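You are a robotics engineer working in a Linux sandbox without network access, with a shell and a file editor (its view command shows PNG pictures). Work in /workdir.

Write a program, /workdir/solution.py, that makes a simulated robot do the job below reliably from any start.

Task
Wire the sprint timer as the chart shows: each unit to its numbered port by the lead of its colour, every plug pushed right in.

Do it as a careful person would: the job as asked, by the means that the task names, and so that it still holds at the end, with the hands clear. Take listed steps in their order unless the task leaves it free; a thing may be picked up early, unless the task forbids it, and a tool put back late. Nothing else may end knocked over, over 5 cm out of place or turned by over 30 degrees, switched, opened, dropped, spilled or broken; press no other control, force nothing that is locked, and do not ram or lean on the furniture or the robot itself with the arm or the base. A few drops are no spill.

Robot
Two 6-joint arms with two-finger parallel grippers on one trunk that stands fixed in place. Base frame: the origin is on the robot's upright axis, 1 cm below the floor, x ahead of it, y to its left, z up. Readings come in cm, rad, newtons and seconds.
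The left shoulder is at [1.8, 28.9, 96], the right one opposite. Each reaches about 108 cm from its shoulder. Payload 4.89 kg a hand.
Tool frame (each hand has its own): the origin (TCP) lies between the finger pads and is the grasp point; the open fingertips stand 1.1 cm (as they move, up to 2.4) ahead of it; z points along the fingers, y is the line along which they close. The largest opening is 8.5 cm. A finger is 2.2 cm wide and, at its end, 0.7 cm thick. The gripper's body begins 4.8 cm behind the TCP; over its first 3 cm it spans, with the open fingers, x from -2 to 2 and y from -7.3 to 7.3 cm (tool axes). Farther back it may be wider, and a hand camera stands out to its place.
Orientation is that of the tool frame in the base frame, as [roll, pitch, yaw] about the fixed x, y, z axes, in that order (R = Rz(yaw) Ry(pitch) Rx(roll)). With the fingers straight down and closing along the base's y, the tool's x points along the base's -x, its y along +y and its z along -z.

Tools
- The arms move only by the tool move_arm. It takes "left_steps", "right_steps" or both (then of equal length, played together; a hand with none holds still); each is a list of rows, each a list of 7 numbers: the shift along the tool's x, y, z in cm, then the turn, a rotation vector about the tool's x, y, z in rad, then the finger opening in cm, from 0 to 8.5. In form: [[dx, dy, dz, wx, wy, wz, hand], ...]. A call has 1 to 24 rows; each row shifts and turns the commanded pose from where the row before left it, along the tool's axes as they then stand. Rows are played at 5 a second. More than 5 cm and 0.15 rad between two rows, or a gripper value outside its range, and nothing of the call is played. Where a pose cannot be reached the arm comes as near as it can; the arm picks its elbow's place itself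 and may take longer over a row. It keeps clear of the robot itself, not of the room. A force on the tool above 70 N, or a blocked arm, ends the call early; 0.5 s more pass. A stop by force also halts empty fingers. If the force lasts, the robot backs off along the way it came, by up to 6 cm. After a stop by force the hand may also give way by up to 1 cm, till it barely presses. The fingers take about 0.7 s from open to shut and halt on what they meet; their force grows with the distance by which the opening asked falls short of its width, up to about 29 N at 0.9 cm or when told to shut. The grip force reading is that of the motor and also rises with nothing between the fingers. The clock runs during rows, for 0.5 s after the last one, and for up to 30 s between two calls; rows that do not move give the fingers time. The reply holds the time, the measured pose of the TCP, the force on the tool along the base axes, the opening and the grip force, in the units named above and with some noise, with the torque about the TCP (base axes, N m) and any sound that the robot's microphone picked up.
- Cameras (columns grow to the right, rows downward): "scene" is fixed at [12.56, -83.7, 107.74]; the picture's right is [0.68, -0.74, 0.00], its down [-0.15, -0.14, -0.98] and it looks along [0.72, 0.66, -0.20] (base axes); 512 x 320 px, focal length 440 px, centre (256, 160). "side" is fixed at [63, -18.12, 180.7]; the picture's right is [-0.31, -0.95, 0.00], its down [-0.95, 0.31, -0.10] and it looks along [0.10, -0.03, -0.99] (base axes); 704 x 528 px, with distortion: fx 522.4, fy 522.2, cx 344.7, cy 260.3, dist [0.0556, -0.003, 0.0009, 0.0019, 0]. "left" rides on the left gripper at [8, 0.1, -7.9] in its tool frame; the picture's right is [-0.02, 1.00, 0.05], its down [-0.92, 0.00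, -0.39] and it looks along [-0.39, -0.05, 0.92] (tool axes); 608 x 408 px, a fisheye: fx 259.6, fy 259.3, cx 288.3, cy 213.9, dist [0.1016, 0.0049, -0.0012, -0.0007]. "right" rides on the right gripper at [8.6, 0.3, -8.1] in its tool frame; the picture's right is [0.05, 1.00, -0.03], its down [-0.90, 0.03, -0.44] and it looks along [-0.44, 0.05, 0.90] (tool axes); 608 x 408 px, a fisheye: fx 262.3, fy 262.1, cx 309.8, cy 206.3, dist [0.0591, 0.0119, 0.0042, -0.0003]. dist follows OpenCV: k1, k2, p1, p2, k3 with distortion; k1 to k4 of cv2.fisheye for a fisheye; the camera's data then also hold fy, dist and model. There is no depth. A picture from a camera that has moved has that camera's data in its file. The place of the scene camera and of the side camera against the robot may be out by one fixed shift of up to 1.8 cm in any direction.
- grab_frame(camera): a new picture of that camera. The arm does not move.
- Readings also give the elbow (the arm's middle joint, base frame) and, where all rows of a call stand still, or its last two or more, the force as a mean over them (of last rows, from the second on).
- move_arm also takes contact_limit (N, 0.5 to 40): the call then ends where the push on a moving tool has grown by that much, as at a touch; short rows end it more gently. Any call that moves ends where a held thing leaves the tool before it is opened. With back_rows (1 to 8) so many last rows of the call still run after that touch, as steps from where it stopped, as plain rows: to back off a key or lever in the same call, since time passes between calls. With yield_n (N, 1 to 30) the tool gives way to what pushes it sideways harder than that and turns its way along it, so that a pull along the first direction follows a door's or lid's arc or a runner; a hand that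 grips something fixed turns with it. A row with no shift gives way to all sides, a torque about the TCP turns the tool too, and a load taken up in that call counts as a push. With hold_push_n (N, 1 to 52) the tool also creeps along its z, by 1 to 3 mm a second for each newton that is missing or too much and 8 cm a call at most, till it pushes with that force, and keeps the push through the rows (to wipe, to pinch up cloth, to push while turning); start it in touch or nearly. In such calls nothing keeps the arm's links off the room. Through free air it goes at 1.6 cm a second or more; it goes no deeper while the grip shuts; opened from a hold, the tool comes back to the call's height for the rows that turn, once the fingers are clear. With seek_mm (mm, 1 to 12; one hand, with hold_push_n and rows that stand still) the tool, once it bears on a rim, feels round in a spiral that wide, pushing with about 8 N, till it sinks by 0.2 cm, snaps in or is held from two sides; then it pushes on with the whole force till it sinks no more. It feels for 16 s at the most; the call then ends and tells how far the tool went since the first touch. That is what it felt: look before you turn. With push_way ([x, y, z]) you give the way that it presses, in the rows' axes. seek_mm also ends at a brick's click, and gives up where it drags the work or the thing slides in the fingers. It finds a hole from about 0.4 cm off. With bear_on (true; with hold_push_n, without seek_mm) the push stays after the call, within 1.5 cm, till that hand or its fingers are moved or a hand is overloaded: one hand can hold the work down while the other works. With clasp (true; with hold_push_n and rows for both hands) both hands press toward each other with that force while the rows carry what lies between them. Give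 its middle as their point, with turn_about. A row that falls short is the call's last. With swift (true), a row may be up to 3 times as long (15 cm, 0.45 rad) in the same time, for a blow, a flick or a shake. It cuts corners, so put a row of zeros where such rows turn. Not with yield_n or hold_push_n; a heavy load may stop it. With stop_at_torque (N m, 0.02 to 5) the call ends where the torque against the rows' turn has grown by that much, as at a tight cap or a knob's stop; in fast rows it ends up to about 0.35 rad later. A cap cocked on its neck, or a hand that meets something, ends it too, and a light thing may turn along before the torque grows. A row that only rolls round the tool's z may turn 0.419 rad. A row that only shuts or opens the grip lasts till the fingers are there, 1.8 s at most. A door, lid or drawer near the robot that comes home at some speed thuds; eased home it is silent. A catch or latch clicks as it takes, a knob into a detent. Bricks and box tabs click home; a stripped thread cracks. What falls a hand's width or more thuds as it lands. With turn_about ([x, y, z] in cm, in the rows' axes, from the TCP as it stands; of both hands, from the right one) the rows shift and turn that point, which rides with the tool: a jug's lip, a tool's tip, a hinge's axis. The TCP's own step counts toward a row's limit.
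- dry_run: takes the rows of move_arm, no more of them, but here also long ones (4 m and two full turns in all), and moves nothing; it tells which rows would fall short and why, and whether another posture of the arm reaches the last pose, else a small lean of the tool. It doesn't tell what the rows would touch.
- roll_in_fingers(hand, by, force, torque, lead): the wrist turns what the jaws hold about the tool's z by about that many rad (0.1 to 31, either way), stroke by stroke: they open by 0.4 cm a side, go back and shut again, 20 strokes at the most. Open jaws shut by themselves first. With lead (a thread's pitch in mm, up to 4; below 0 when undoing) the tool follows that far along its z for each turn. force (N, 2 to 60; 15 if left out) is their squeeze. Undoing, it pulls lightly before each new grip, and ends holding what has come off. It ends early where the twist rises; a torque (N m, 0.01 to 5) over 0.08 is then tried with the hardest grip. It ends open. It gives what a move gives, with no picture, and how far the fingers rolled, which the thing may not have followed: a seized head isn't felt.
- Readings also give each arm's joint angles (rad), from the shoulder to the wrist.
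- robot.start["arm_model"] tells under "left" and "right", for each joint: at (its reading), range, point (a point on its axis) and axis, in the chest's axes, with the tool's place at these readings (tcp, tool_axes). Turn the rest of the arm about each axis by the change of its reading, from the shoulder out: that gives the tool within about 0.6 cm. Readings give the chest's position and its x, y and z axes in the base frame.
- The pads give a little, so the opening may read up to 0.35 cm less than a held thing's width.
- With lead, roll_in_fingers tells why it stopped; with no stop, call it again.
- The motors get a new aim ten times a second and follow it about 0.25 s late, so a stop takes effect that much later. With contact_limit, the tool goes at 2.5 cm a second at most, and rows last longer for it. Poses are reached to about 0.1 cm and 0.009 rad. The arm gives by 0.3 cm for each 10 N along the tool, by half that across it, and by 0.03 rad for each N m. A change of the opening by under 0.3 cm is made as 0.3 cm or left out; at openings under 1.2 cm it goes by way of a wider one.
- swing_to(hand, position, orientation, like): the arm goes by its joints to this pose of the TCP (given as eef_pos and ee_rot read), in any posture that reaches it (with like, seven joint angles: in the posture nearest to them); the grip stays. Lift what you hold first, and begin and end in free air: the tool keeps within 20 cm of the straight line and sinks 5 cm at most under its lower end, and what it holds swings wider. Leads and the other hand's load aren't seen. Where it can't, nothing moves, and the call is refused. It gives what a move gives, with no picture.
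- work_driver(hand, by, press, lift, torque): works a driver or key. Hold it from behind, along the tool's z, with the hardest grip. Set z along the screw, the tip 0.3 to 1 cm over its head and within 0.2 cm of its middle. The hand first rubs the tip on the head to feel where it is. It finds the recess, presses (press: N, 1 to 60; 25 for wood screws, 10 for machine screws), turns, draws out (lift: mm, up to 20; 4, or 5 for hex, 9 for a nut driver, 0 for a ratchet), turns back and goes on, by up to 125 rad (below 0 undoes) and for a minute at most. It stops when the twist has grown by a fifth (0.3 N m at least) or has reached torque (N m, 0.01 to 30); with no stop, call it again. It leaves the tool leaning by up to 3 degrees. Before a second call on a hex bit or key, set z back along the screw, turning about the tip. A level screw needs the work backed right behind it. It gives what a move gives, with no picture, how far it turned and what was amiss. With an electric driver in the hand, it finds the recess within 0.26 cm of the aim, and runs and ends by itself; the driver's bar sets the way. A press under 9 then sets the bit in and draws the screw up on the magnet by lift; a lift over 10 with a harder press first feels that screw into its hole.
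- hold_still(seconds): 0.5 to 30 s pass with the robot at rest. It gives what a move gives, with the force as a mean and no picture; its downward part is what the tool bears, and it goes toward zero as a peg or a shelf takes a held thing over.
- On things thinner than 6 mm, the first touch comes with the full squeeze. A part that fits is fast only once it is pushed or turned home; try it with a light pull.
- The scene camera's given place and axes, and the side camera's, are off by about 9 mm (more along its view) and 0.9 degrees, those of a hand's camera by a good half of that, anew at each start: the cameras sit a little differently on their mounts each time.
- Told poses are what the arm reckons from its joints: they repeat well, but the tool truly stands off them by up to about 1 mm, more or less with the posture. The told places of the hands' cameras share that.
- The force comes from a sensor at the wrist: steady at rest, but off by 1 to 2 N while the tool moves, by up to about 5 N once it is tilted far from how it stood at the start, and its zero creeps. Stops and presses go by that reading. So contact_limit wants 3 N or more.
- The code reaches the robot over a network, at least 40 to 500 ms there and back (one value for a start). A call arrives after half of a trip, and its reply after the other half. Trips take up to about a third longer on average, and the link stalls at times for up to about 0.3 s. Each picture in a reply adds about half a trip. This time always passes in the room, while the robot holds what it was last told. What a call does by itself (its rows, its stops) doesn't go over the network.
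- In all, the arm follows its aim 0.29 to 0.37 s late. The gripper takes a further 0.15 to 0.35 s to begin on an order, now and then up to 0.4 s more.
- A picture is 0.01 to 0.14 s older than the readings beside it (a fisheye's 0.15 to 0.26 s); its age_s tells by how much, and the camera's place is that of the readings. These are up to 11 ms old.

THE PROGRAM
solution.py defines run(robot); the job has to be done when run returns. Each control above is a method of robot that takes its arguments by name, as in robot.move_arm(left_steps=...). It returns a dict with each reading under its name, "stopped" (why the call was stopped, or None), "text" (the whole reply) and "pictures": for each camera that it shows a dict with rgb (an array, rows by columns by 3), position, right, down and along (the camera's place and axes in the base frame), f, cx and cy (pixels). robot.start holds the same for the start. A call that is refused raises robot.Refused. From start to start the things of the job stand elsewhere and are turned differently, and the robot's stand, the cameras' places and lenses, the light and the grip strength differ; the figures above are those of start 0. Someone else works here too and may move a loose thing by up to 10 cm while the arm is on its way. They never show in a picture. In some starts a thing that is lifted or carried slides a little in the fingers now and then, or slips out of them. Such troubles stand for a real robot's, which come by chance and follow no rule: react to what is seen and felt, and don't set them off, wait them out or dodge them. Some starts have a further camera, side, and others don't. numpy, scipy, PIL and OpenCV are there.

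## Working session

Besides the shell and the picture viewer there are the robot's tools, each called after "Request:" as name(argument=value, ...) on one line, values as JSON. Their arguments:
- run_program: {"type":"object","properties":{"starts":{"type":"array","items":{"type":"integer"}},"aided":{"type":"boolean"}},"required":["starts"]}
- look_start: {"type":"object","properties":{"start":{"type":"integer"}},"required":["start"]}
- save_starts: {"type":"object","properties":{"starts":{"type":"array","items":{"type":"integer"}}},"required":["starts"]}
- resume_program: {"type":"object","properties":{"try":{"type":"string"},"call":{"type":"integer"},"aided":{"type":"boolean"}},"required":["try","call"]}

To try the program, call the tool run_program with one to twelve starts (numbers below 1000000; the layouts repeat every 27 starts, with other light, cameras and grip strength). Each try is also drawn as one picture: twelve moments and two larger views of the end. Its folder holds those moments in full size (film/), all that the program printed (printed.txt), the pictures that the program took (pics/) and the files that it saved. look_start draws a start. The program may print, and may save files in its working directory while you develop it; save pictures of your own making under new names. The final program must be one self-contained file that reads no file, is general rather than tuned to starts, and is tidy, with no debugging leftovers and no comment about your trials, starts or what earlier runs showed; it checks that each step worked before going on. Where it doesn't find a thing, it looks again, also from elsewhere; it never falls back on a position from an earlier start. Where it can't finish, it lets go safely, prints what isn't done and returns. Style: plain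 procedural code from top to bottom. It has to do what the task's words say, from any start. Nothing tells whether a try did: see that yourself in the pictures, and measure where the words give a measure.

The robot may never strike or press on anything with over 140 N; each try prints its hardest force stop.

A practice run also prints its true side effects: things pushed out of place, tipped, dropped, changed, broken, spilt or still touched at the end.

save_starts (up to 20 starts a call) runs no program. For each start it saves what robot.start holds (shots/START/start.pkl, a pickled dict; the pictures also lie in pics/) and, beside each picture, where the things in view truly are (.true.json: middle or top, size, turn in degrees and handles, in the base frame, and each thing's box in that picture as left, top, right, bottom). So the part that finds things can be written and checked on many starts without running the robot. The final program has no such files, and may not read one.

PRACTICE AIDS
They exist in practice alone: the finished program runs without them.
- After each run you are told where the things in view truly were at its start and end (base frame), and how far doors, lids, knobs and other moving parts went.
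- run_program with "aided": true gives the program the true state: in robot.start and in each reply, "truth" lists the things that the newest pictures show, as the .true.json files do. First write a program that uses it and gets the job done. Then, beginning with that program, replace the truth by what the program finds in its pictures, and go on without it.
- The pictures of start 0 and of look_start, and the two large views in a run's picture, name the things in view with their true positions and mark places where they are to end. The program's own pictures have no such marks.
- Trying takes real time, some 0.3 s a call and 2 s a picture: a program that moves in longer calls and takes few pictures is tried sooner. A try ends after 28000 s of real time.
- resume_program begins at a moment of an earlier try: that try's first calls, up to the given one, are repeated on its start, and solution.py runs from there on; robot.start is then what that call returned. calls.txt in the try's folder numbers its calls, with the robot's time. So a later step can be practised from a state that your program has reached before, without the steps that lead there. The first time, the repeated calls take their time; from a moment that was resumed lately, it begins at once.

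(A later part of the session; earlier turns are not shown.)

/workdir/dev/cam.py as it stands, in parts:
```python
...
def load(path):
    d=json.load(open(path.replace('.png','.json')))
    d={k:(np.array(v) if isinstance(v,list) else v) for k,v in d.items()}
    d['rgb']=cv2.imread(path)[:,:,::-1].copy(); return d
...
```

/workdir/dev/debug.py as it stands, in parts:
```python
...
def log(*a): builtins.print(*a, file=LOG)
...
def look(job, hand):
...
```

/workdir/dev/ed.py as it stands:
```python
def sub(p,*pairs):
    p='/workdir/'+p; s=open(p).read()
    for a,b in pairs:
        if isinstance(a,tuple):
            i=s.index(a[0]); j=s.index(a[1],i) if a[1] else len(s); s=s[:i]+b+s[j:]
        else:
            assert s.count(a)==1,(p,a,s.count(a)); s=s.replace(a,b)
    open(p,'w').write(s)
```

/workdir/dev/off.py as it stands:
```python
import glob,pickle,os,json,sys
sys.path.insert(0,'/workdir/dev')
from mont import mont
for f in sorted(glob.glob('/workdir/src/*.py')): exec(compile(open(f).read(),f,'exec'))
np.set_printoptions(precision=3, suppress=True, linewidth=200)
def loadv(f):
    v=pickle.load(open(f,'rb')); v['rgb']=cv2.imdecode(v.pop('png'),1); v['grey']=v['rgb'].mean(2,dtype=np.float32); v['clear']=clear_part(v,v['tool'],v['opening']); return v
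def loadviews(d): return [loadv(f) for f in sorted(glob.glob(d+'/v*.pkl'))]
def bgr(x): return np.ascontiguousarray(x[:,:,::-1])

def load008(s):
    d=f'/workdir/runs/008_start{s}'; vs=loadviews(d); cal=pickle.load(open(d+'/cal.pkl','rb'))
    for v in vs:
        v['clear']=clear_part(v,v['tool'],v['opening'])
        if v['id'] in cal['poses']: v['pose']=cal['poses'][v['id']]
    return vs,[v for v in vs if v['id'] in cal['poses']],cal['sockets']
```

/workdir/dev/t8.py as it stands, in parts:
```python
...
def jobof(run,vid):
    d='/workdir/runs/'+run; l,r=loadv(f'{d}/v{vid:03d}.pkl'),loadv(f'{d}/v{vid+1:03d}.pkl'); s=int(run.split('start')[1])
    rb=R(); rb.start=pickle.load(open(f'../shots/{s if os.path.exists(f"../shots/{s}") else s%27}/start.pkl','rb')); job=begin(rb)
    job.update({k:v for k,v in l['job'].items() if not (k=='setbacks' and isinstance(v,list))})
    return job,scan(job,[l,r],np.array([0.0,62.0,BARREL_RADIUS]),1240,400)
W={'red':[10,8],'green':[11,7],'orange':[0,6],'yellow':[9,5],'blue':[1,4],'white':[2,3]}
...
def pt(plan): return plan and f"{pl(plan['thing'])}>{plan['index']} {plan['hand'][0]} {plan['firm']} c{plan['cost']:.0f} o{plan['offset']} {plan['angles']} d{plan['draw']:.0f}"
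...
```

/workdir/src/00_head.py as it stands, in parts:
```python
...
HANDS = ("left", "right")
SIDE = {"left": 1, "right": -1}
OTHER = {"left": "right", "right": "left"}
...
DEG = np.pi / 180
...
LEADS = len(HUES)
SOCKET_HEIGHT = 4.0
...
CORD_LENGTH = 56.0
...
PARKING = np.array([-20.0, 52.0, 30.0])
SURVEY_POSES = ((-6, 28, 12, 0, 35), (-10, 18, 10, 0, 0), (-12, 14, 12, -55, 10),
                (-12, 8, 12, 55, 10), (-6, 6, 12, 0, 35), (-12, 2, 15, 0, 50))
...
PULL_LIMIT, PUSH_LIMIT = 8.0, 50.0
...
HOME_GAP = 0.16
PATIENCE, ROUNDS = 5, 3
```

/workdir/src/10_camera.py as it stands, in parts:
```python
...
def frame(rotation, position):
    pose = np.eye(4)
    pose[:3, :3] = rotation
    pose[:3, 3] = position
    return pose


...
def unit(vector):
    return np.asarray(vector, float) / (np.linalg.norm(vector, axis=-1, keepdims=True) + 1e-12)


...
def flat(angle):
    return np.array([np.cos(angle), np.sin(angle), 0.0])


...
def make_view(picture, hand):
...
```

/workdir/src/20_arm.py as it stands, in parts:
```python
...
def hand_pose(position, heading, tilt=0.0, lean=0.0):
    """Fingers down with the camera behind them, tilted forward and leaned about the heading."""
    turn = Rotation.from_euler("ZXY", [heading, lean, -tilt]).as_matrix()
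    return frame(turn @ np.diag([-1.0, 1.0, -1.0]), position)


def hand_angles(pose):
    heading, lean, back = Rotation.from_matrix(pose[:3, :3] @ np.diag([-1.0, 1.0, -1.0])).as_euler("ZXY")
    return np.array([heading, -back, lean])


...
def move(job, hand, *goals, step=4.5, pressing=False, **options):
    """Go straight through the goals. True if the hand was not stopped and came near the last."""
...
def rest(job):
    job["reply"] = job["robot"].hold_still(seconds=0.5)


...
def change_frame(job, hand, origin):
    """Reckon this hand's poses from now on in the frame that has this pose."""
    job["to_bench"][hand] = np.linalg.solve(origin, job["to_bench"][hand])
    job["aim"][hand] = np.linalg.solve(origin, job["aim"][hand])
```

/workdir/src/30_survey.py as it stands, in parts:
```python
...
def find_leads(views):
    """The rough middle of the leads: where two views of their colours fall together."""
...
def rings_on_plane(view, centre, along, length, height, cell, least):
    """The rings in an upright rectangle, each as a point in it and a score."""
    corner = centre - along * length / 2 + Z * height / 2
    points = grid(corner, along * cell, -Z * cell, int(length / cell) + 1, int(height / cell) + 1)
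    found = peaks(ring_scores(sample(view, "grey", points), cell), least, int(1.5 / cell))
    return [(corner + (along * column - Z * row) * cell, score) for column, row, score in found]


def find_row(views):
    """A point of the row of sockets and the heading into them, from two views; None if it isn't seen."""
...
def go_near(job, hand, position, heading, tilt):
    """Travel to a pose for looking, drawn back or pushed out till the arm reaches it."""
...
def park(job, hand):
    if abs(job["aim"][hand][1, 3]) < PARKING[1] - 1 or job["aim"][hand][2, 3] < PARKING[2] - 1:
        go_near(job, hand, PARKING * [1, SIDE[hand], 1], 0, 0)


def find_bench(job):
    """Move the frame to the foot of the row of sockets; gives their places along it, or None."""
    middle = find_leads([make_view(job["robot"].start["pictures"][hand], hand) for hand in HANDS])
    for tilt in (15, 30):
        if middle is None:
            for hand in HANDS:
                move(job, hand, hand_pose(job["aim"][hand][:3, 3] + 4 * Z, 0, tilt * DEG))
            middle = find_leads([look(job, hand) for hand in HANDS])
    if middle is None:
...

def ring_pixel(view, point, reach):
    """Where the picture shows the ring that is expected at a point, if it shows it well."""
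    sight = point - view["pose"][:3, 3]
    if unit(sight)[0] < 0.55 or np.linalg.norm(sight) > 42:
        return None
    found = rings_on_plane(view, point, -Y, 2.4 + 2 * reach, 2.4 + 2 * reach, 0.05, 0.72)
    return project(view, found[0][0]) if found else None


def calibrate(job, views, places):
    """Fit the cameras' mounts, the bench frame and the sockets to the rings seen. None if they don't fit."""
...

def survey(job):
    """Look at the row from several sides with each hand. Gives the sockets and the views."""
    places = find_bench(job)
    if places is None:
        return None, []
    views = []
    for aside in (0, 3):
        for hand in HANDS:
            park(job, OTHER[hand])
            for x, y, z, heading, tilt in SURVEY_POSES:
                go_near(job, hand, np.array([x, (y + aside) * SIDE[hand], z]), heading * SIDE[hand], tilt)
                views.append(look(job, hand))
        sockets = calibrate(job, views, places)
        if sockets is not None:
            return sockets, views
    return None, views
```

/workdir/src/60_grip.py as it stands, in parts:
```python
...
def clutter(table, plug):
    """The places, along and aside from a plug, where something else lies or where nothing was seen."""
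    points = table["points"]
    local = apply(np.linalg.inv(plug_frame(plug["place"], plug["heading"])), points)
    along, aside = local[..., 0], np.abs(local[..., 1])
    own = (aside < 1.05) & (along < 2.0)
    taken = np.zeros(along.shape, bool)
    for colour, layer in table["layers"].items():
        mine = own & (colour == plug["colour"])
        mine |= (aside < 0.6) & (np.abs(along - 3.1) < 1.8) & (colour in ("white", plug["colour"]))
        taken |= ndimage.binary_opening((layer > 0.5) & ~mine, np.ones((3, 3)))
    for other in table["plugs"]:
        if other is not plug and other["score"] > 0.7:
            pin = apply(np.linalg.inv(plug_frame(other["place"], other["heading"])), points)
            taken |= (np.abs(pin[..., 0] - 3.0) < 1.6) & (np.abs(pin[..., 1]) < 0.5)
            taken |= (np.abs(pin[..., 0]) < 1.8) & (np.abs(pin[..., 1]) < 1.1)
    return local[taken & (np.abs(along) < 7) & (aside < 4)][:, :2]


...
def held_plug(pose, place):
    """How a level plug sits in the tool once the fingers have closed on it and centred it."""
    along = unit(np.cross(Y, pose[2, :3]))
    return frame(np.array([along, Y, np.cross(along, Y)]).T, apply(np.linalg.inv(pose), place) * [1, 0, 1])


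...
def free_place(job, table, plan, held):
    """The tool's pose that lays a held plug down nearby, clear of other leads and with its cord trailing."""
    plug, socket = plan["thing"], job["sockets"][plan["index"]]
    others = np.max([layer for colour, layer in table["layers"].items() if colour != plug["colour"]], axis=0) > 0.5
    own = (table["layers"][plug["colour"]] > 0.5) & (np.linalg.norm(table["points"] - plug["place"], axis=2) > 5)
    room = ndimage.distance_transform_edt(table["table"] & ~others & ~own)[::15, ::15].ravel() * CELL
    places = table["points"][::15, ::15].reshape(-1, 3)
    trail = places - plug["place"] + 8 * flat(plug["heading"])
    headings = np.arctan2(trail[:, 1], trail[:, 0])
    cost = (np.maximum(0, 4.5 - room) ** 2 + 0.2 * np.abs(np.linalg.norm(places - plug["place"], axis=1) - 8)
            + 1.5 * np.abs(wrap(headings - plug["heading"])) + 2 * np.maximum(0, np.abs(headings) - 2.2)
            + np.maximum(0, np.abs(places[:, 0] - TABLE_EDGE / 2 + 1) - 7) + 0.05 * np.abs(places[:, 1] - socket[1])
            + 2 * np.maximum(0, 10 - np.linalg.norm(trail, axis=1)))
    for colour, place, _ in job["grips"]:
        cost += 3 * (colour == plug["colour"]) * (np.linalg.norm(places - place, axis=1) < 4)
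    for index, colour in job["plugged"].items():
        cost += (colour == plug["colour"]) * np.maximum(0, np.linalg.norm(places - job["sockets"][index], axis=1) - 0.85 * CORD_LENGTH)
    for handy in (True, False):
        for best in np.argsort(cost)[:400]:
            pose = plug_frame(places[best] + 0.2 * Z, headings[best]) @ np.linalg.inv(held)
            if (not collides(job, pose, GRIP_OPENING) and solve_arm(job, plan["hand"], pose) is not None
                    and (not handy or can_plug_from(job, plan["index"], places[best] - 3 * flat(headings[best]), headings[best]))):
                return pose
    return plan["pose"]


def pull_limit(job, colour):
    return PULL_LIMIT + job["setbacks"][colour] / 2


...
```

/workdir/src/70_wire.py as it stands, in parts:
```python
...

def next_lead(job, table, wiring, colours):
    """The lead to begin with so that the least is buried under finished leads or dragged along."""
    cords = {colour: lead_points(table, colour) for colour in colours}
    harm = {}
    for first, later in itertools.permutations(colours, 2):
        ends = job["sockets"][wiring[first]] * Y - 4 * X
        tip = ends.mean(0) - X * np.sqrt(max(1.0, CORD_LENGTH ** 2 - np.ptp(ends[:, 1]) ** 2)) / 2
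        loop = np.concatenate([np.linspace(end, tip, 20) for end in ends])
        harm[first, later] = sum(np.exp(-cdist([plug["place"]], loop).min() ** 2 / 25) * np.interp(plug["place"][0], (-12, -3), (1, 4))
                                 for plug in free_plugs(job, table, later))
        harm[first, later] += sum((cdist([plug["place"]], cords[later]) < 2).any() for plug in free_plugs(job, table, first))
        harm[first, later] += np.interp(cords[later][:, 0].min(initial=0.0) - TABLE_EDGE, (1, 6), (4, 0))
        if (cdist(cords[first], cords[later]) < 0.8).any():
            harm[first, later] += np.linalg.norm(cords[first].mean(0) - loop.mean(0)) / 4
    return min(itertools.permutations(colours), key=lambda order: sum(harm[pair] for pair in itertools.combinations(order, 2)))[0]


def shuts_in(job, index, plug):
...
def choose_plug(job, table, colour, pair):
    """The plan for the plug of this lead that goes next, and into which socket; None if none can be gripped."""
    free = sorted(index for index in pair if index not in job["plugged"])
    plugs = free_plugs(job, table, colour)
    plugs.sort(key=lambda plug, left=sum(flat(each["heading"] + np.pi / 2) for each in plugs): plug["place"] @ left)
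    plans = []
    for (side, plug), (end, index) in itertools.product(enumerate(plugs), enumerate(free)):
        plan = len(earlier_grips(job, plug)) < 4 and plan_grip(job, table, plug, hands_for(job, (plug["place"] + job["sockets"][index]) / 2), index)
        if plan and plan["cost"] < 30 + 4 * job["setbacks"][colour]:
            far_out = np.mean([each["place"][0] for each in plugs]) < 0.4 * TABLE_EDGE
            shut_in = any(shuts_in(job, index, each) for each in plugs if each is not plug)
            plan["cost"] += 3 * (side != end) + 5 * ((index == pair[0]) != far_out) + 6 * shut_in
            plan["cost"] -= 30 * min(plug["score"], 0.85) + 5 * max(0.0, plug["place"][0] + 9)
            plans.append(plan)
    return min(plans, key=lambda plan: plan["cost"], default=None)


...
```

```bash
cd /workdir/dev && cat > e7.py <<'E'
from ed import sub
sub('src/30_survey.py',
(('def find_bench(job):','def ring_pixel'),'''def find_table(job):
    """The rough middle of the leads on the table, in the base frame; None if they aren't seen."""
    middle = find_leads([make_view(job["robot"].start["pictures"][hand], hand) for hand in HANDS])
    for tilt in (15, 30):
        if middle is None:
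            for hand in HANDS:
                move(job, hand, hand_pose(job["aim"][hand][:3, 3] + 4 * Z, 0, tilt * DEG))
            middle = find_leads([look(job, hand) for hand in HANDS])
    if middle is not None:
        middle[1] = np.mean([middle[1]] + [job["aim"][hand][1, 3] for hand in HANDS])
    return middle


def find_bench(job, ahead, aside, height):
    """Move the frame to the foot of the row of sockets; gives their places along it, or None."""
    for hand in sorted(HANDS, key=lambda hand: job["aim"][hand][2, 3]):
        go_near(job, hand, np.array([ahead, aside * SIDE[hand], height]), 0, 40)
    views = [look(job, hand) for hand in HANDS]
    row = find_row(views)
    if row is None:
        return None
    point, along, places = row[0], flat(row[1] + np.pi / 2), []
    rings = [ring for view in views for ring in rings_on_plane(view, point, along, 130, 5, 0.1, 0.68)]
    for ring, _ in sorted(rings, key=lambda ring: -ring[1]):
        if all(abs((ring - point) @ along - place) > 3 for place in places):
            places.append((ring - point) @ along)
    if len(places) < 2 * LEADS:
        return None
    places = np.sort(places[:2 * LEADS])
    origin = frame(Rotation.from_rotvec(row[1] * Z).as_matrix(), point + along * np.median(places) - SOCKET_HEIGHT * Z)
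    for hand in HANDS:
        change_frame(job, hand, origin)
    return places - np.median(places)


'''),
(('def survey(job):',None),'''def survey(job):
    """Find the row and look at it from several sides with each hand. Gives the sockets and the views."""
    middle = find_table(job)
    for attempt, standpoint in enumerate(SEARCH_PLACES if middle is not None else ()):
        for hand in HANDS:
            change_frame(job, hand, job["to_bench"][hand] @ frame(np.eye(3), middle))
        places, views = find_bench(job, *standpoint), []
        if places is None:
            continue
        for hand in HANDS:
            park(job, OTHER[hand])
            for x, y, z, heading, tilt in SURVEY_POSES:
                go_near(job, hand, np.array([x, (y + attempt) * SIDE[hand], z]), heading * SIDE[hand], tilt)
                views.append(look(job, hand))
        sockets = calibrate(job, views, places)
        if sockets is not None:
            return sockets, views
    return None, []
'''))
sub('src/00_head.py',('SURVEY_POSES =','SEARCH_PLACES = ((-3, 16, 20), (4, 20, 20), (-10, 16, 18), (0, 26, 22))\nSURVEY_POSES ='))
E
python e7.py; cat lg.py; python lg.py 011_start27 | cut -c1-260 | head -120
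```

```text
# compact log: lg.py [-a] prefix...   (without -a plain successes are shortened)
import re,sys,glob
full='-a' in sys.argv
for run in [d for a in sys.argv[1:] if a!='-a' for d in sorted(glob.glob(f'/workdir/runs/{a}' if '_start' in a else f'/workdir/runs/{a}*'))]:
    print('==',run[14:]); items=[['']]; last=''; gaps=[]
    for l in open(run+'/log.txt'):
        w=l.split()
        if w[0]=='look': last=w[1]
        elif w[0]=='CHOICE': items.append([f'v{last}',' '.join(w[1:w.index('|')])])
        elif w[0]=='PLAN': items[-1][1]=' '.join(w[1:])
        elif w[0]=='WIRING':
            if eval(l[7:])!={'red':[10,8],'green':[11,7],'orange':[0,6],'yellow':[9,5],'blue':[1,4],'white':[2,3]}: print(l)
        elif w[0]=='GAP': items[-1].append('g'+w[1].split(',')[0]+w[1].split(',')[-1][:4])
        elif w[0]=='END': items.append([l.strip()])
        elif w[0]=='TAKE': items[-1].append(w[1])
        elif w[0]=='mv':
            if w[2]=='NO' or 'reach' in l: items[-1].append('NO:'+w[3]+('(reach)' if 'reach' in l else '')+('(seek%s)'%re.search(r'touch: \[(.*?),',l).group(1) if 'first touch:' in l else '')+('(lost)' if re.search('leav|left the|no longer',l) else ''))
            if 'snap' in l: items[-1].append('SNAP'+re.search(r"F=\[(-?\d+)",l).group(1))
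            elif 'heard' in l: items[-1].append(re.search(r"heard: (\w+)",l).group(1))
        else: items[-1].append(' '.join(w))
    line=''
    for it in items:
        t=' '.join(it)
        if not full and len(it)==5 and 'SNAP' in it[-1]: line+=it[0]+':'+re.sub(r's\d\.\d+','',it[1].split()[0])+' '
        else:
            if line: print('  ok',line); line=''
            if t: print(re.sub(r' d-0|s0.00>None|g-?0.0.s0.[789] ?','',t))
    if line: print('  ok',line)
== 011_start27
  ok v18:orange(-7,1,90)>6 
v23 orange(-10,3,69)s0.96>0 r shift c12 o2.9 (0,0,0) w0.60 LAY (-10,14,81)
  ok v26:orange(-10,11,81)>0 
v31 blue(-4,18,-72)s1.03>4 r FIRM c2 o-0.3 (0,12,15) EARLY w1.39 LAY (-10,12,-104)
  ok v34:yellow(-24,13,-96)>9 v39:yellow(-28,14,-96)>5 v44:red(-15,14,-96)>10 
v49 red(-18,15,-93)s1.04>8 r shift c13 o-0.7 (0,0,0) d-4 w1.39 LAY (-21,9,-104)
  ok v52:red(-21,8,-102)>8 
v57 white(-5,-8,114)s0.98>3 r shift c12 o-0.3 (0,0,-15) w1.39 LAY (-9,-6,125)
  ok v60:white(-12,-11,132)>3 v65:white(-9,-5,132)>2 
v70 blue(-7,14,-63)s1.04>4 r FIRM c1 o-0.7 (0,12,0) d-4 w1.37 FIT 0.02,0.03,-1,s0.66 FIT 0.02,0.00,0,s0.66 SNAP-11
v75 blue(-4,-6,-54)s0.81>1 r shift c-26 o-3.0 (0,20,22) d-4
v78 blue(-4,-6,-54)s0.83>1 r shift c-24 o-3.0 (0,20,22) d-4
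v81 blue none CORD blue(-6,-3,-54) r shift c18 o0.0 (0,28,22) d-4 CORD blue(-7,-4,-44) r shift c41 o0.0 (0,12,8) d-4 w0.29 NO:pull_cord
v84 blue none CORD blue(-13,8,-82) r shift c19 o0.0 (0,0,0) d-4 CORD blue(-13,8,-62) r shift c17 o0.0 (0,0,0) d-4 w0.36 NO:pull_cord
v87 green(-26,-7,96)s1.05>11 r shift c10 o-0.3 (0,0,0) w1.37 LAY (-24,5,86)
  ok v90:green(-24,5,84)>11 v95:green(-14,0,-30)>7 
v100 blue none CORD blue(-8,1,-49) r shift c36 o0.0 (0,0,8) d-4 CORD blue(-8,-1,-69) r shift c41 o0.0 (0,0,0) d-4 NO:take w0.00
v103 blue none CORD blue(-7,-2,-79) r shift c40 o0.0 (0,0,15) d-4 CORD blue(-7,-4,-59) r shift c43 o0.0 (0,0,8) d-4 w0.19 NO:pull_cord
v106 blue none CORD blue(-10,5,-49) r shift c27 o0.0 (0,0,0) d-4 CORD blue(-11,4,-59) r shift c17 o0.0 (0,0,0) d-4 w0.31 NO:pull_cord
v109 blue none CORD blue(-10,4,-60) r shift c22 o0.0 (0,0,0) d-4 CORD blue(-10,3,-60) r shift c59 o0.0 (0,0,0) d-4 w0.19 NO:pull_cord
v112 blue none CORD blue(-8,-3,-51) r shift c23 o0.0 (0,0,0) d-4 CORD blue(-6,-4,-61) r shift c53 o0.0 (0,0,15) d-4 w0.31 NO:pull_cord
v115 blue(-10,-4,-63)s1.03>1 r FIRM c6 o-0.3 (0,12,0) w1.39 FIT 0.60,0.03,0,s0.65 FIT 0.66,0.00,0,s0.65 NO:enter NO:enter(seek2.97) SNAP-1 
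END [] {'red': 1, 'orange': 1, 'yellow': 0, 'green': 1, 'blue': 10, 'white': 1} 1334.3 cpu 112
```

```bash
cd /workdir/dev && cat ov.py sv.py; python ov.py 011_start27 3 0.5 17 88; python lg.py 011_start3 011_start31 011_start49 011_start5 | cut -c1-260
```

```text
# overview sequence of a run as ortho maps: ov.py run [cols] [scale] [from] [to]
from off import *
d='/workdir/runs/'+sys.argv[1]; cols=int(sys.argv[2]) if len(sys.argv)>2 else 4; sc=float(sys.argv[3]) if len(sys.argv)>3 else 0.4
a=int(sys.argv[4]) if len(sys.argv)>4 else 0; b=int(sys.argv[5]) if len(sys.argv)>5 else 999
def ortho(l,r):
    pts=grid(np.array([5,55,0.73]),-0.1*Y,-0.1*X,1100,440); out=[]
    for v in (l,r): out.append(np.clip(sample(v,'rgb',pts)/table_colour(v)*130,0,255).astype(np.uint8))
    im=bgr(np.hstack([out[0][:,:550],out[1][:,550:]])); cv2.putText(im,f"v{l['id']}",(5,430),0,1.4,(0,255,255),3); return im
vs=[v for v in loadviews(d) if v['by']=='overview' and a<=v['id']<=b]
mont([ortho(l,r) for l,r in zip(vs[::2],vs[1::2])],'/tmp/a.png',cols,sc)
from off import *
d=sys.argv[1]; 
if d=='last': d=sorted(glob.glob('/workdir/runs/*'))[-1]
elif not d.startswith('/'): d='/workdir/runs/'+d
cols=int(sys.argv[2]); sc=float(sys.argv[3]); ids=[int(a) for a in sys.argv[4:]]
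ims=[]
for i in ids:
    v=loadv(f'{d}/v{i:03d}.pkl'); im=bgr(v['rgb'][::-1,::-1]); cv2.putText(im,f"{i} {v['hand']} t={v['clock']}",(5,400),0,0.6,(0,255,255),2); ims.append(im)
mont(ims,'/tmp/a.png',cols,sc)
== 011_start3
v18 white(-5,-6,105)s0.98>3 r shift c12 o-0.3 (0,0,-15) w1.41 LAY (-10,2,115)
v21 white(-10,-4,90)s0.96>3 r shift c14 o-3.0 (0,0,0) d-4 w0.67 LAY (-16,-7,142)
  ok v24:white(-10,2,114)>2 v29:white(-16,-7,132)>3 
v34 blue(-3,10,-105)s1.03>4 r shift c14 o2.9 (0,0,15) w0.64 LAY (-12,-0,-120)
v37 blue(-8,7,-93)s1.00>4 r FIRM c0 o-0.3 (0,12,0) d-4 w1.41 FIT 0.00,-0.05,-0,s0.65 FIT -0.02,0.00,0,s0.64 SNAP-14
v46 blue(-2,-5,-3)s0.65>1 r shift c-30 o-3.0 (-14,28,15)
v51 blue none CORD blue(-10,1,-71) r shift c15 o0.0 (0,0,0) CORD blue(-9,-1,-51) r shift c13 o0.0 (0,0,0) d-4 w0.00
v58 blue(-2,-5,0)s0.65>1 r shift c-29 o-3.0 (-14,28,22)
v65 blue none CORD blue(-3,-0,-16) r shift c12 o0.0 (0,12,0) CORD blue(-5,-4,-66) r shift c15 o0.0 (0,12,15) d-4 w0.00
  ok v68:green(-28,-8,81)>11 v73:green(-17,-6,-54)>7 
v78 red(-14,14,-81)s1.03>10 l shift c14 o-3.0 (0,0,0) d-4 w0.67 LAY (-22,12,-123)
  ok v81:red(-24,10,-120)>10 
v86 red(-18,15,-102)s0.96>8 l shift c21 o0.1 (0,0,0) d-4 w1.41 LAY (-24,5,-113)
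v89 red(-24,5,-108)s1.04>8 l FIRM c0 o-0.3 (0,12,0) w1.36 FIT -0.02,-0.05,1,s0.92 NO:enter NO:enter(seek1.1) SNAP-22
  ok v94:yellow(-15,2,-114)>9 v99:yellow(-19,4,-120)>5 v104:orange(-18,-16,75)>0 
v109 orange(-13,-16,84)s0.93>6 r FIRM c0 o-0.3 (0,12,0) d-4 w1.41 FIT 0.60,-0.00,-1,s0.71 FIT 0.60,0.00,0,s0.70 SNAP-21
v114 blue none CORD blue(-10,4,-61) l shift c15 o0.0 (0,0,0) d-4 CORD blue(-9,4,-56) l shift c17 o0.0 (0,0,0) d-4 w0.24
v117 blue(-11,-7,81)s0.81>1 r shift c13 o3.6 (0,0,0) d5 w0.64 LAY (-15,9,97)
v120 blue(-14,4,114)s1.04>1 r FIRM c0 o-0.3 (0,12,0) w1.41 FIT 0.08,0.08,-6,s0.86 SNAP-18 
END [] {'red': 2, 'orange': 0, 'yellow': 0, 'green': 0, 'blue': 7, 'white': 2} 1265.9 cpu 97
== 011_start31
  ok v20:green(-28,-8,66)>11 v25:green(-21,-8,-90)>7 v30:orange(-14,-17,72)>0 v35:orange(-18,-16,72)>6 
v40 blue(-5,14,-66)s1.01>4 l FIRM c2 o-0.3 (0,12,15) EARLY w1.36 LAY (-10,4,-98)
v43 blue(-7,11,-69)s1.04>4 l FIRM c0 o-0.3 (0,12,0) EARLY w1.40 LAY (-16,1,-109) NO:lay_down
v46 red(-19,9,-111)s1.02>10 l shift c14 o-3.0 (0,0,0) d-4 w0.68 LAY (-22,6,-121) NO:lay_down
v49 red(-23,5,-123)s1.00>10 l FIRM c0 o-0.3 (0,12,0) w1.40 NO:see_held LAY (-24,-2,-111)
v52 red(-16,5,-111)s1.00>10 l FIRM c0 o-0.3 (0,12,0) w1.40 NO:see_held LAY (-22,-6,-115)
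v55 red(-24,-4,-78)s0.95>10 l shift c12 o2.9 (0,0,0) d5 w0.65 LAY (-15,-17,-63)
  ok v58:red(-18,-13,-57)>10 v63:red(-27,-2,-54)>8 
v68 white(-4,-9,93)s1.01>2 l shift c13 o-0.3 (0,0,-22) NO:take w1.33 LAY (-13,-13,157)
  ok v71:white(-8,-7,33)>3 v76:white(-8,-15,-78)>2 v81:blue(-16,-4,-105)>1 v86:blue(-14,-16,-93)>4 
v91 yellow(-28,8,-180)s1.01>9 l FIRM c0 o-0.3 (0,12,0) w1.40 FIT 0.04,0.07,-1,s0.87 NO:enter NO:enter(seek1.17) SNAP-17
v96 yellow(-23,20,174)s1.01>5 r FIRM c0 o-0.3 (0,12,0) w1.40 FIT -0.02,-0.00,0,s0.81 SNAP-12 g-0.64s0.9 w1.40 w0.78 
END [] {'red': 4, 'orange': 0, 'yellow': 0, 'green': 0, 'blue': 2, 'white': 1} 1226.4 cpu 72
== 011_start49
  ok v18:orange(-14,-8,81)>0 v23:orange(-18,-9,87)>6 v28:green(-28,-2,120)>11 v33:green(-26,7,156)>7 
v38 white(-3,-9,87)s1.04>2 r shift c15 o-0.3 (0,0,-27) w1.33 LAY (-10,-9,131)
  ok v41:white(-7,-9,87)>3 
v46 white(-13,-5,66)s0.93>2 r shift c23 o-3.0 (0,0,0) d-4 NO:take w0.00
v49 white(-13,-5,81)s0.95>2 r shift c20 o-3.0 (0,0,0) d-4 w0.67 LAY (-16,-1,101)
  ok v52:white(-16,2,102)>2 
v57 blue(-5,16,-90)s1.03>4 r FIRM c6 o-0.7 (14,12,15) d-4 w1.33 FIT 0.00,-0.17,-4,s0.60 FIT -0.26,0.00,0,s0.46 NO:enter NO:enter(seek0.29)(lost)
  ok v62:blue(-5,-7,-27)>4 
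v67 blue(-11,12,-48)s1.06>1 r shift c22 o4.3 (0,0,0) d5 NO:take w0.00
v70 blue(-11,12,-54)s1.05>1 r shift c37 o-3.0 (0,0,0) d-4 w0.32 LAY (-14,5,-81) NO:lay_down NO:set_down
v73 blue(-13,1,-63)s1.05>1 r shift c24 o2.9 (0,0,0) d5 w0.64 LAY (-10,-11,-71)
  ok v76:blue(-11,-8,-72)>1 v81:red(-15,0,-93)>10 v86:red(-17,9,-84)>8 v91:yellow(-28,16,-90)>9 
v96 yellow(-23,14,-129)s1.05>5 r FIRM c0 o-0.3 (0,12,0) w1.39 FIT 0.00,-0.03,-0,s0.91 SNAP-12 g0.00s0.6 
END [] {'red': 0, 'orange': 0, 'yellow': 0, 'green': 0, 'blue': 4, 'white': 3} 1120.6 cpu 61
== 011_start5
  ok v18:blue(-4,16,-84)>4 
v23 blue(-13,11,-81)s1.02>1 r FIRM c0 o0.1 (0,12,0) w1.39 FIT -0.02,-0.00,1,s0.64 FIT 0.00,0.00,0,s0.63 SNAP-10
  ok v28:red(-15,17,-90)>10 v33:red(-19,18,-93)>8 v38:yellow(-24,13,-99)>9 v43:yellow(-28,13,-93)>5 
v48 green(-22,-6,102)s0.92>11 l shift c13 o4.3 (0,0,0) d5 w0.65 LAY (-18,12,84)
  ok v51:green(-18,8,84)>11 
v56 green(-23,-9,-150)s1.03>7 l shift c14 o3.6 (0,0,0) d5 w0.59 LAY (-27,3,144)
  ok v59:green(-25,-2,33)>7 
v64 orange(-15,-16,114)s0.86>0 r shift c14 o3.6 (0,0,0) d5 w1.63 LAY (-21,-2,114)
v67 orange(-18,-5,120)s0.95>0 r shift c28 o-3.0 (0,0,0) d-4 NO:take w0.71 LAY (-22,-2,127)
v70 orange(-24,1,132)s1.04>0 r FIRM c0 o-0.3 (0,12,0) w1.36 FIT 0.00,0.02,-5,s0.70 FIT -0.02,0.00,0,s0.62 NO:enter NO:enter(seek0.99) SNAP-23
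  ok v75:orange(-20,-5,102)>6 
v80 white(-4,-14,117)s1.00>3 r shift c13 o2.9 (0,0,-15) w0.59 LAY (-11,-9,132) NO:lay_down
v83 white(-3,-14,108)s1.01>3 r shift c15 o0.1 (0,-15,-22) w1.39 LAY (-17,-3,132)
v86 white(-7,-10,105)s1.03>3 r FIRM c2 o-0.3 (0,12,-15) d-4 w1.39 FIT -0.12,-0.03,1,s0.61 FIT -0.16,0.00,0,s0.61 SNAP-13
v91 white(-17,-6,120)s1.01>2 r FIRM c0 o-0.3 (0,12,0) w1.36 FIT -0.02,-0.05,0,s0.61 FIT -0.08,0.00,0,s0.60 NO:enter NO:enter(seek0.81) SNAP-18 
END [] {'red': 0, 'orange': 2, 'yellow': 0, 'green': 2, 'blue': 0, 'white': 2} 1142.7 cpu 56
```

View /tmp/a.png

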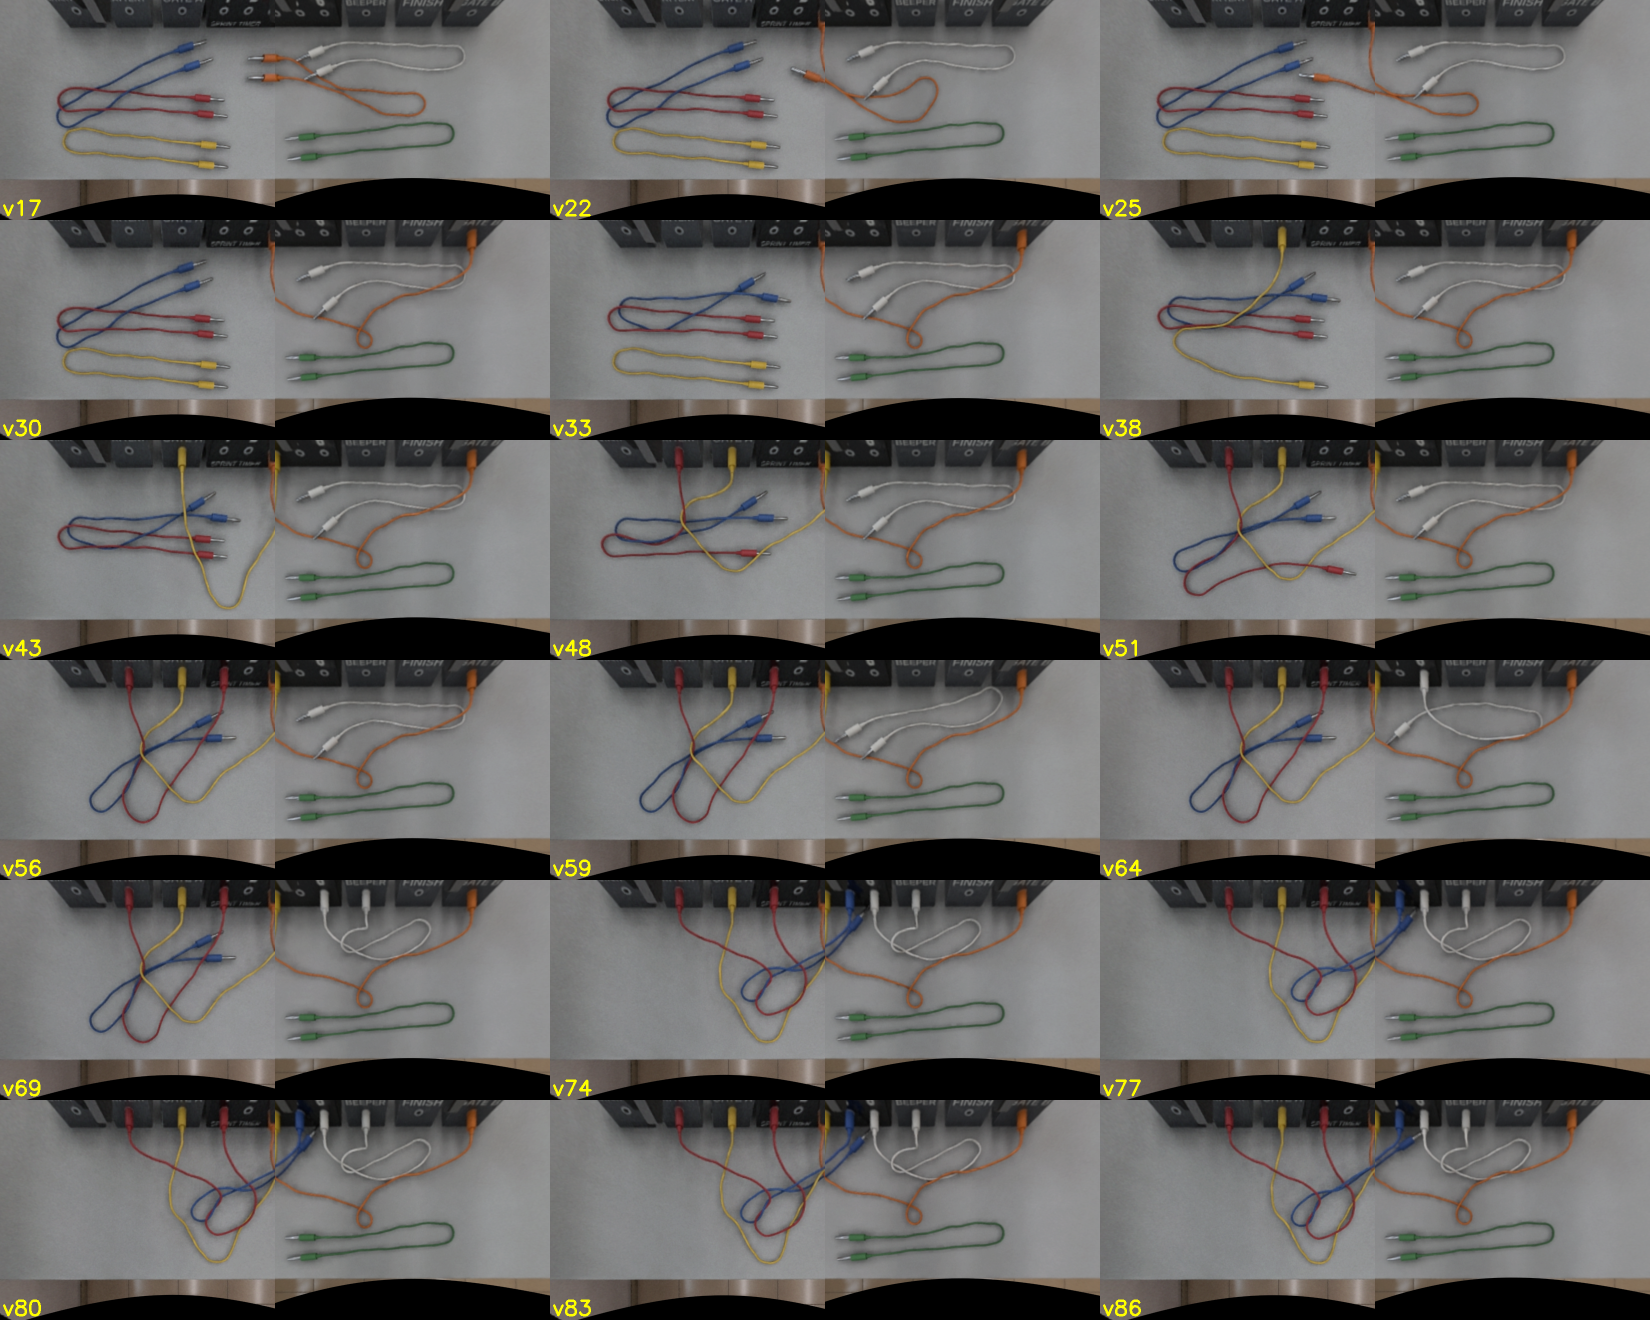

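```bash
cd /workdir/dev && python ov.py 011_start3 3 0.5 17 52
```

```text
(no output)
```

View /tmp/a.png

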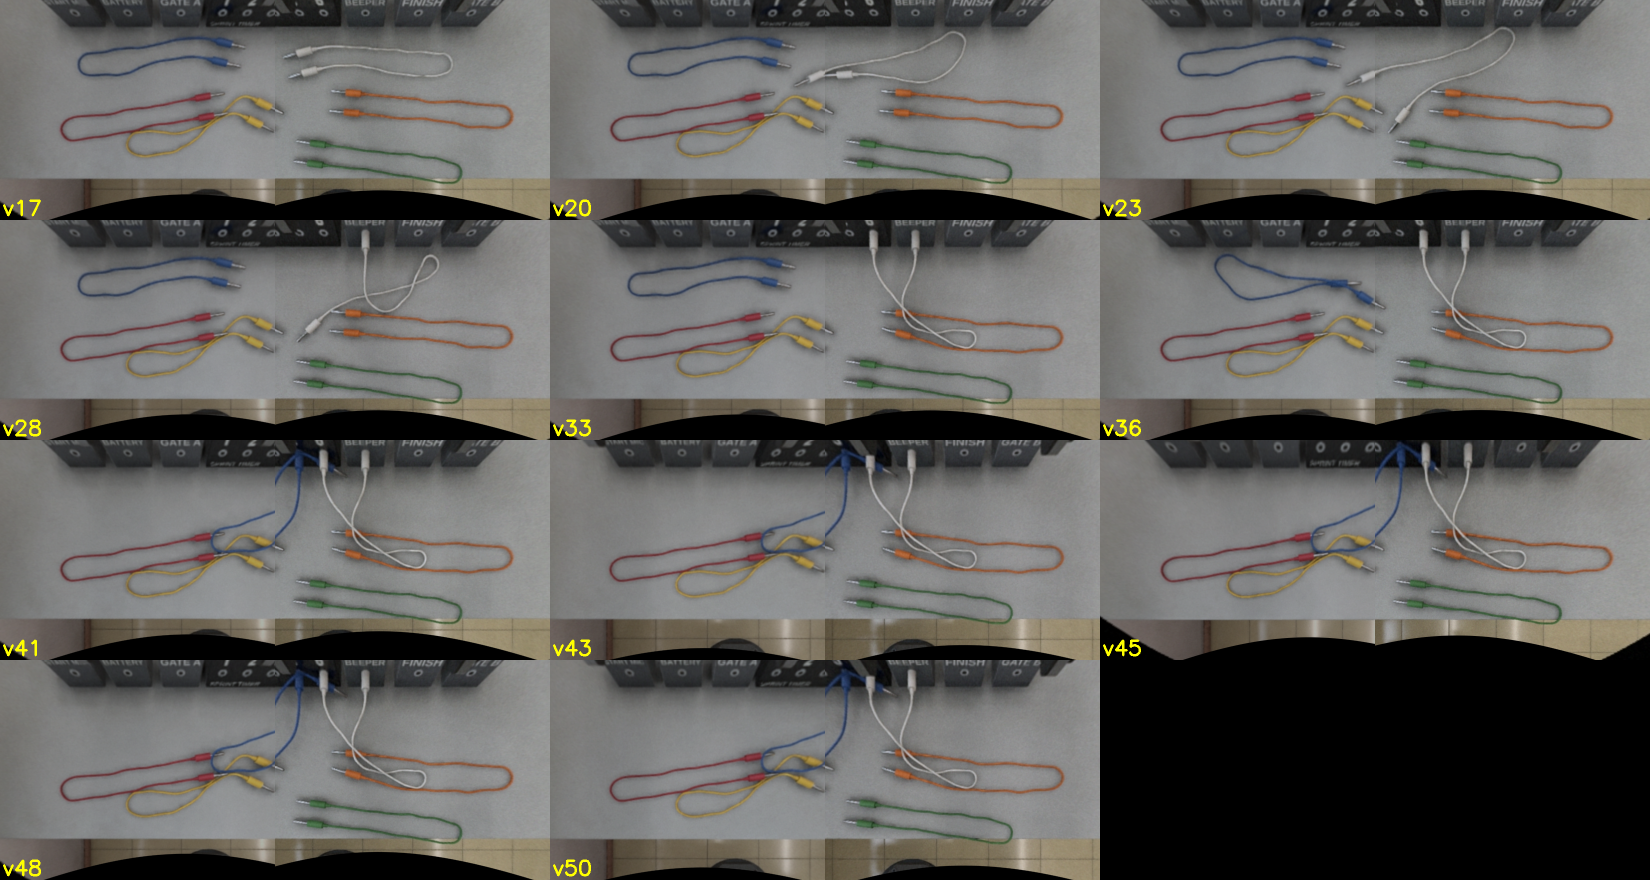

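```bash
cd /workdir/dev && python - <<'E'
import json,glob,collections
c=collections.Counter()
for f in glob.glob('../shots/*/pics/*.true.json'):
    for t in json.load(open(f))['things']: c[t['name']]+=1
print(c)
E
cat t10.py | head -40; cat ../runs/011_start27/printed.txt; tail -3 ../runs/011_start27/calls.txt | cut -c1-300
```

```text
Counter({'green plug': 248, 'red plug': 248, 'yellow plug': 248, 'white plug': 248, 'blue plug': 248, 'green lead': 124, 'red lead': 124, 'yellow lead': 124, 'white lead': 124, 'blue lead': 124, 'orange lead': 124})
from t8 import *
ims=[]
for run,vid,col in (('010_start22',22,'white'),('010_start22',120,'white'),('009_start2',37,'green'),('009_start2',94,'green'),('009_start2',94,'orange'),('010_start4',46,'white')):
    job,table=jobof(run,vid); pts=table['points']; t=time.time()
    im=[np.clip(sample(v,'rgb',pts)/table_colour(v)*130,0,255).astype(np.uint8) for v in table['views']]; im=bgr(np.hstack([im[0][:,:620],im[1][:,620:]]))
    a=[job['sockets'][i]*Y+0.73*Z for i,c in job['plugged'].items() if c==col][0]
    sets=[(follow_cord(table,col,a-2*X,np.pi,54,3.0),(255,0,255),2)]
    for p in [p for p in table['plugs'] if p['colour']==col and p['score']>0.7][:1]: sets.append((follow_cord(table,col,p['place']+SLEEVE_END*flat(p['heading']),p['heading']+np.pi,22,0.3),(255,255,0),5))
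    for sp,c,r in sets:
        for s in sp: q=(pts[0,0]-s['place'])/CELL; cv2.circle(im,(int(q[1]),int(q[0])),r,c,1)
        print(run,vid,len(sp)//2,pt(best_cord_grip(job,table,sp,None,48 if r==2 else 3)),round(time.time()-t,1))
    ims.append(im[:,400:1050])
mont(ims,'/tmp/a.png',3,0.9)
for run in sorted(glob.glob('../runs/009*')+glob.glob('../runs/010*')):
    run=run[8:]; vid=int([l for l in open(f'../runs/{run}/log.txt') if 'overview' in l][0].split()[1])
    job,table=jobof(run,vid); order=[]; rest=list(W)
    while rest: c=next_lead(job,table,W,rest); order.append(c); rest.remove(c)
    print(run,' '.join(order),'|',pt(choose_plug(job,table,'white',W['white'])),'|',pt(choose_plug(job,table,'blue',W['blue'])))
All plugs are home.
659 1334.3 s hold_still
660 1334.4 s grab_frame
661 1338.1 s move_arm
```

```bash
cd /workdir/dev && cat > e8.py <<'E'
from ed import sub
sub('src/60_grip.py',
('''    for colour, place, _ in job["grips"]:
        cost +=''','''    for other in table["plugs"]:
        if other["score"] > 0.7 and np.linalg.norm(other["place"] - plug["place"]) > 2:
            part = np.clip(((places - other["place"]) * unit(trail)).sum(1), 0, np.linalg.norm(trail, axis=1))
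            cost += 2 * (np.linalg.norm(places - part[:, None] * unit(trail) - other["place"], axis=1) < 2)
    for colour, place, _ in job["grips"]:
        cost +='''),
('return PULL_LIMIT + job["setbacks"][colour] / 2','return PULL_LIMIT + min(job["setbacks"][colour] / 2, PULL_LIMIT)'))
sub('src/70_wire.py',
('''+ 6 * shut_in
''','''+ 6 * shut_in + 8 * bool(plan["draw"])
'''),
('''        if (cdist(cords[first], cords[later]) < 0.8).any():
            harm[first, later] += np.linalg.norm(cords[first].mean(0) - loop.mean(0)) / 4
''','''        if (cdist(cords[first], cords[later]) < 0.8).any():
            harm[first, later] += np.linalg.norm(cords[first].mean(0) - loops[first].mean(0)) / 4
        if (cdist(loops[first], cords[later]) < 2).any():
            harm[first, later] += np.linalg.norm(cords[later].mean(0) - loops[later].mean(0)) / 12
'''),
(('''    harm = {}
''','''        harm[first, later] = sum('''),'''    loops = {colour: finished_loop(job["sockets"][wiring[colour]]) for colour in colours}
    harm = {}
    for first, later in itertools.permutations(colours, 2):
'''),
('cdist([plug["place"]], loop).min()','cdist([plug["place"]], loops[first]).min()'),
('def next_lead(','''def finished_loop(sockets):
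    """Points along which a lead will about lie on the table once it joins these two sockets."""
    ends = sockets * Y - 4 * X
    tip = ends.mean(0) - X * np.sqrt(max(1.0, CORD_LENGTH ** 2 - np.ptp(ends[:, 1]) ** 2)) / 2
    return np.concatenate([np.linspace(end, tip, 20) for end in ends])


def next_lead('''))
sub('src/00_head.py',('PATIENCE, ROUNDS = 5, 3','PATIENCE, ROUNDS = 5, 5'))
E
python e8.py; cat > t13.py <<'E'
from t8 import *
for run in sorted(glob.glob('../runs/009*')+glob.glob('../runs/01*')):
    run=run[8:]; ov=[l for l in open(f'../runs/{run}/log.txt') if 'overview' in l]
    if not ov: continue
    job,table=jobof(run,int(ov[0].split()[1])); order=[]; rest=list(W)
    while rest: c=next_lead(job,table,W,rest); order.append(c); rest.remove(c)
    print(run,' '.join(order),'|',pt(choose_plug(job,table,'white',W['white'])),'|',pt(choose_plug(job,table,'blue',W['blue'])))
for run,vid,c in (('011_start3',17,'white'),('011_start3',20,'white'),('011_start3',33,'blue'),('011_start3',36,'blue')):
    job,table=jobof(run,vid); plan=choose_plug(job,table,c,W[c]); print(run,vid,pt(plan))
    if plan and not plan['firm']: p=free_place(job,table,plan,held_plug(plan['pose'],plan['thing']['place'])); print('     lay',p[:3,3],hand_angles(p)/DEG)
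E
python t13.py
```

```text
009_start16 orange white blue red green yellow | white(-3,-5,93)s0.91>3 l False c-39 o-0.3 (0, 0, -27) d-0 | blue(-3,5,-96)s0.98>4 l False c-40 o-0.3 (0, -15, 22) d-0
009_start2 green white red orange blue yellow | white(-5,-3,87)s0.96>3 r True c-40 o-0.3 (-8, 12, -15) d-0 | blue(-5,16,-57)s0.99>4 l True c-46 o-0.7 (0, 20, 8) d-0
009_start23 blue red green white orange yellow | white(-4,-17,96)s1.03>3 r False c-34 o-0.3 (0, 0, -15) d-0 | blue(-3,10,-102)s0.96>4 l False c-41 o-0.3 (0, -15, 22) d-0
009_start9 green white red blue yellow orange | white(-3,-4,81)s0.94>3 r False c-38 o-0.3 (0, 12, -22) d-0 | blue(-16,6,-108)s1.00>1 r True c-26 o-0.3 (0, 12, 0) d-0
010_start0 yellow red green orange white blue | white(-5,-8,111)s1.04>3 r False c-22 o-0.3 (0, 0, -15) d-4 | blue(-4,17,-72)s1.00>4 r True c-47 o-0.3 (0, 12, 15) d-0
010_start1 green white orange blue red yellow | white(-5,-8,66)s1.02>3 r True c-42 o-0.3 (0, 12, -15) d-0 | blue(-3,16,-87)s0.95>4 r False c-41 o-0.3 (0, 0, 27) d-0
010_start2 green white red orange blue yellow | white(-5,-3,84)s0.97>3 r True c-40 o-0.3 (-8, 12, -15) d-0 | blue(-5,16,-57)s0.99>4 l True c-46 o-0.7 (0, 20, 8) d-0
010_start20 white green blue yellow red orange | white(-4,-11,126)s1.04>3 r False c-33 o-0.3 (0, 0, -15) d-0 | blue(-6,1,-78)s0.96>4 r True c-39 o-0.3 (0, 12, 15) d-0
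010_start22 orange green white blue yellow red | white(-3,-8,84)s0.97>2 r False c-36 o-0.3 (8, 0, -27) d-0 | blue(-5,17,-87)s1.01>4 r True c-43 o-0.3 (14, 12, 15) d-0
010_start4 green orange white red blue yellow | white(-3,-9,90)s1.01>2 l False c-35 o-0.3 (0, 0, -22) d-0 | blue(-5,14,-66)s1.02>4 l True c-46 o-0.3 (0, 12, 15) d-0
011_start27 yellow red green orange white blue | white(-5,-8,111)s1.03>3 r False c-22 o-0.3 (0, 0, -15) d-4 | blue(-4,18,-72)s1.00>4 r True c-47 o-0.3 (0, 12, 15) d-0
011_start3 white blue green red yellow orange | white(-5,-6,102)s1.02>3 r False c-30 o-0.3 (0, 0, -15) d-0 | blue(-3,10,-105)s1.01>4 r False c-39 o2.9 (0, 0, 15) d-0
011_start31 green orange white red blue yellow | white(-4,-9,93)s0.97>2 l False c-34 o-0.3 (0, 0, -22) d-0 | blue(-5,14,-63)s0.99>4 l True c-46 o-0.3 (0, 12, 15) d-0
011_start49 orange green white blue yellow red | white(-3,-9,87)s1.05>2 r False c-37 o-0.3 (0, 0, -27) d-0 | blue(-5,16,-87)s1.01>4 r True c-43 o-0.3 (14, 12, 15) d-0
011_start5 blue yellow red green orange white | white(-4,-14,114)s1.01>3 r False c-35 o0.1 (0, -15, -15) d-0 | blue(-4,16,-81)s1.04>4 l True c-45 o-0.3 (14, 12, 15) d-0
011_start3 17 white(-5,-6,102)s1.02>3 r False c-30 o-0.3 (0, 0, -15) d-0
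     lay [-10.378   1.726   3.008] [114.029  -0.      0.   ]
011_start3 20 white(-10,-4,93)s0.91>3 r False c-4 o-3.0 (0, 0, 0) d-4
     lay [-12.308  -5.253   2.82 ] [113.421  -0.      0.   ]
011_start3 33 blue(-4,10,-105)s1.03>4 r False c-39 o2.9 (0, 0, 15) d-0
     lay [-11.84   -2.072   3.008] [-117.527   -0.       0.   ]
011_start3 36 blue(-8,7,-93)s0.95>4 r True c-24 o-0.3 (0, 12, 0) d-4
```

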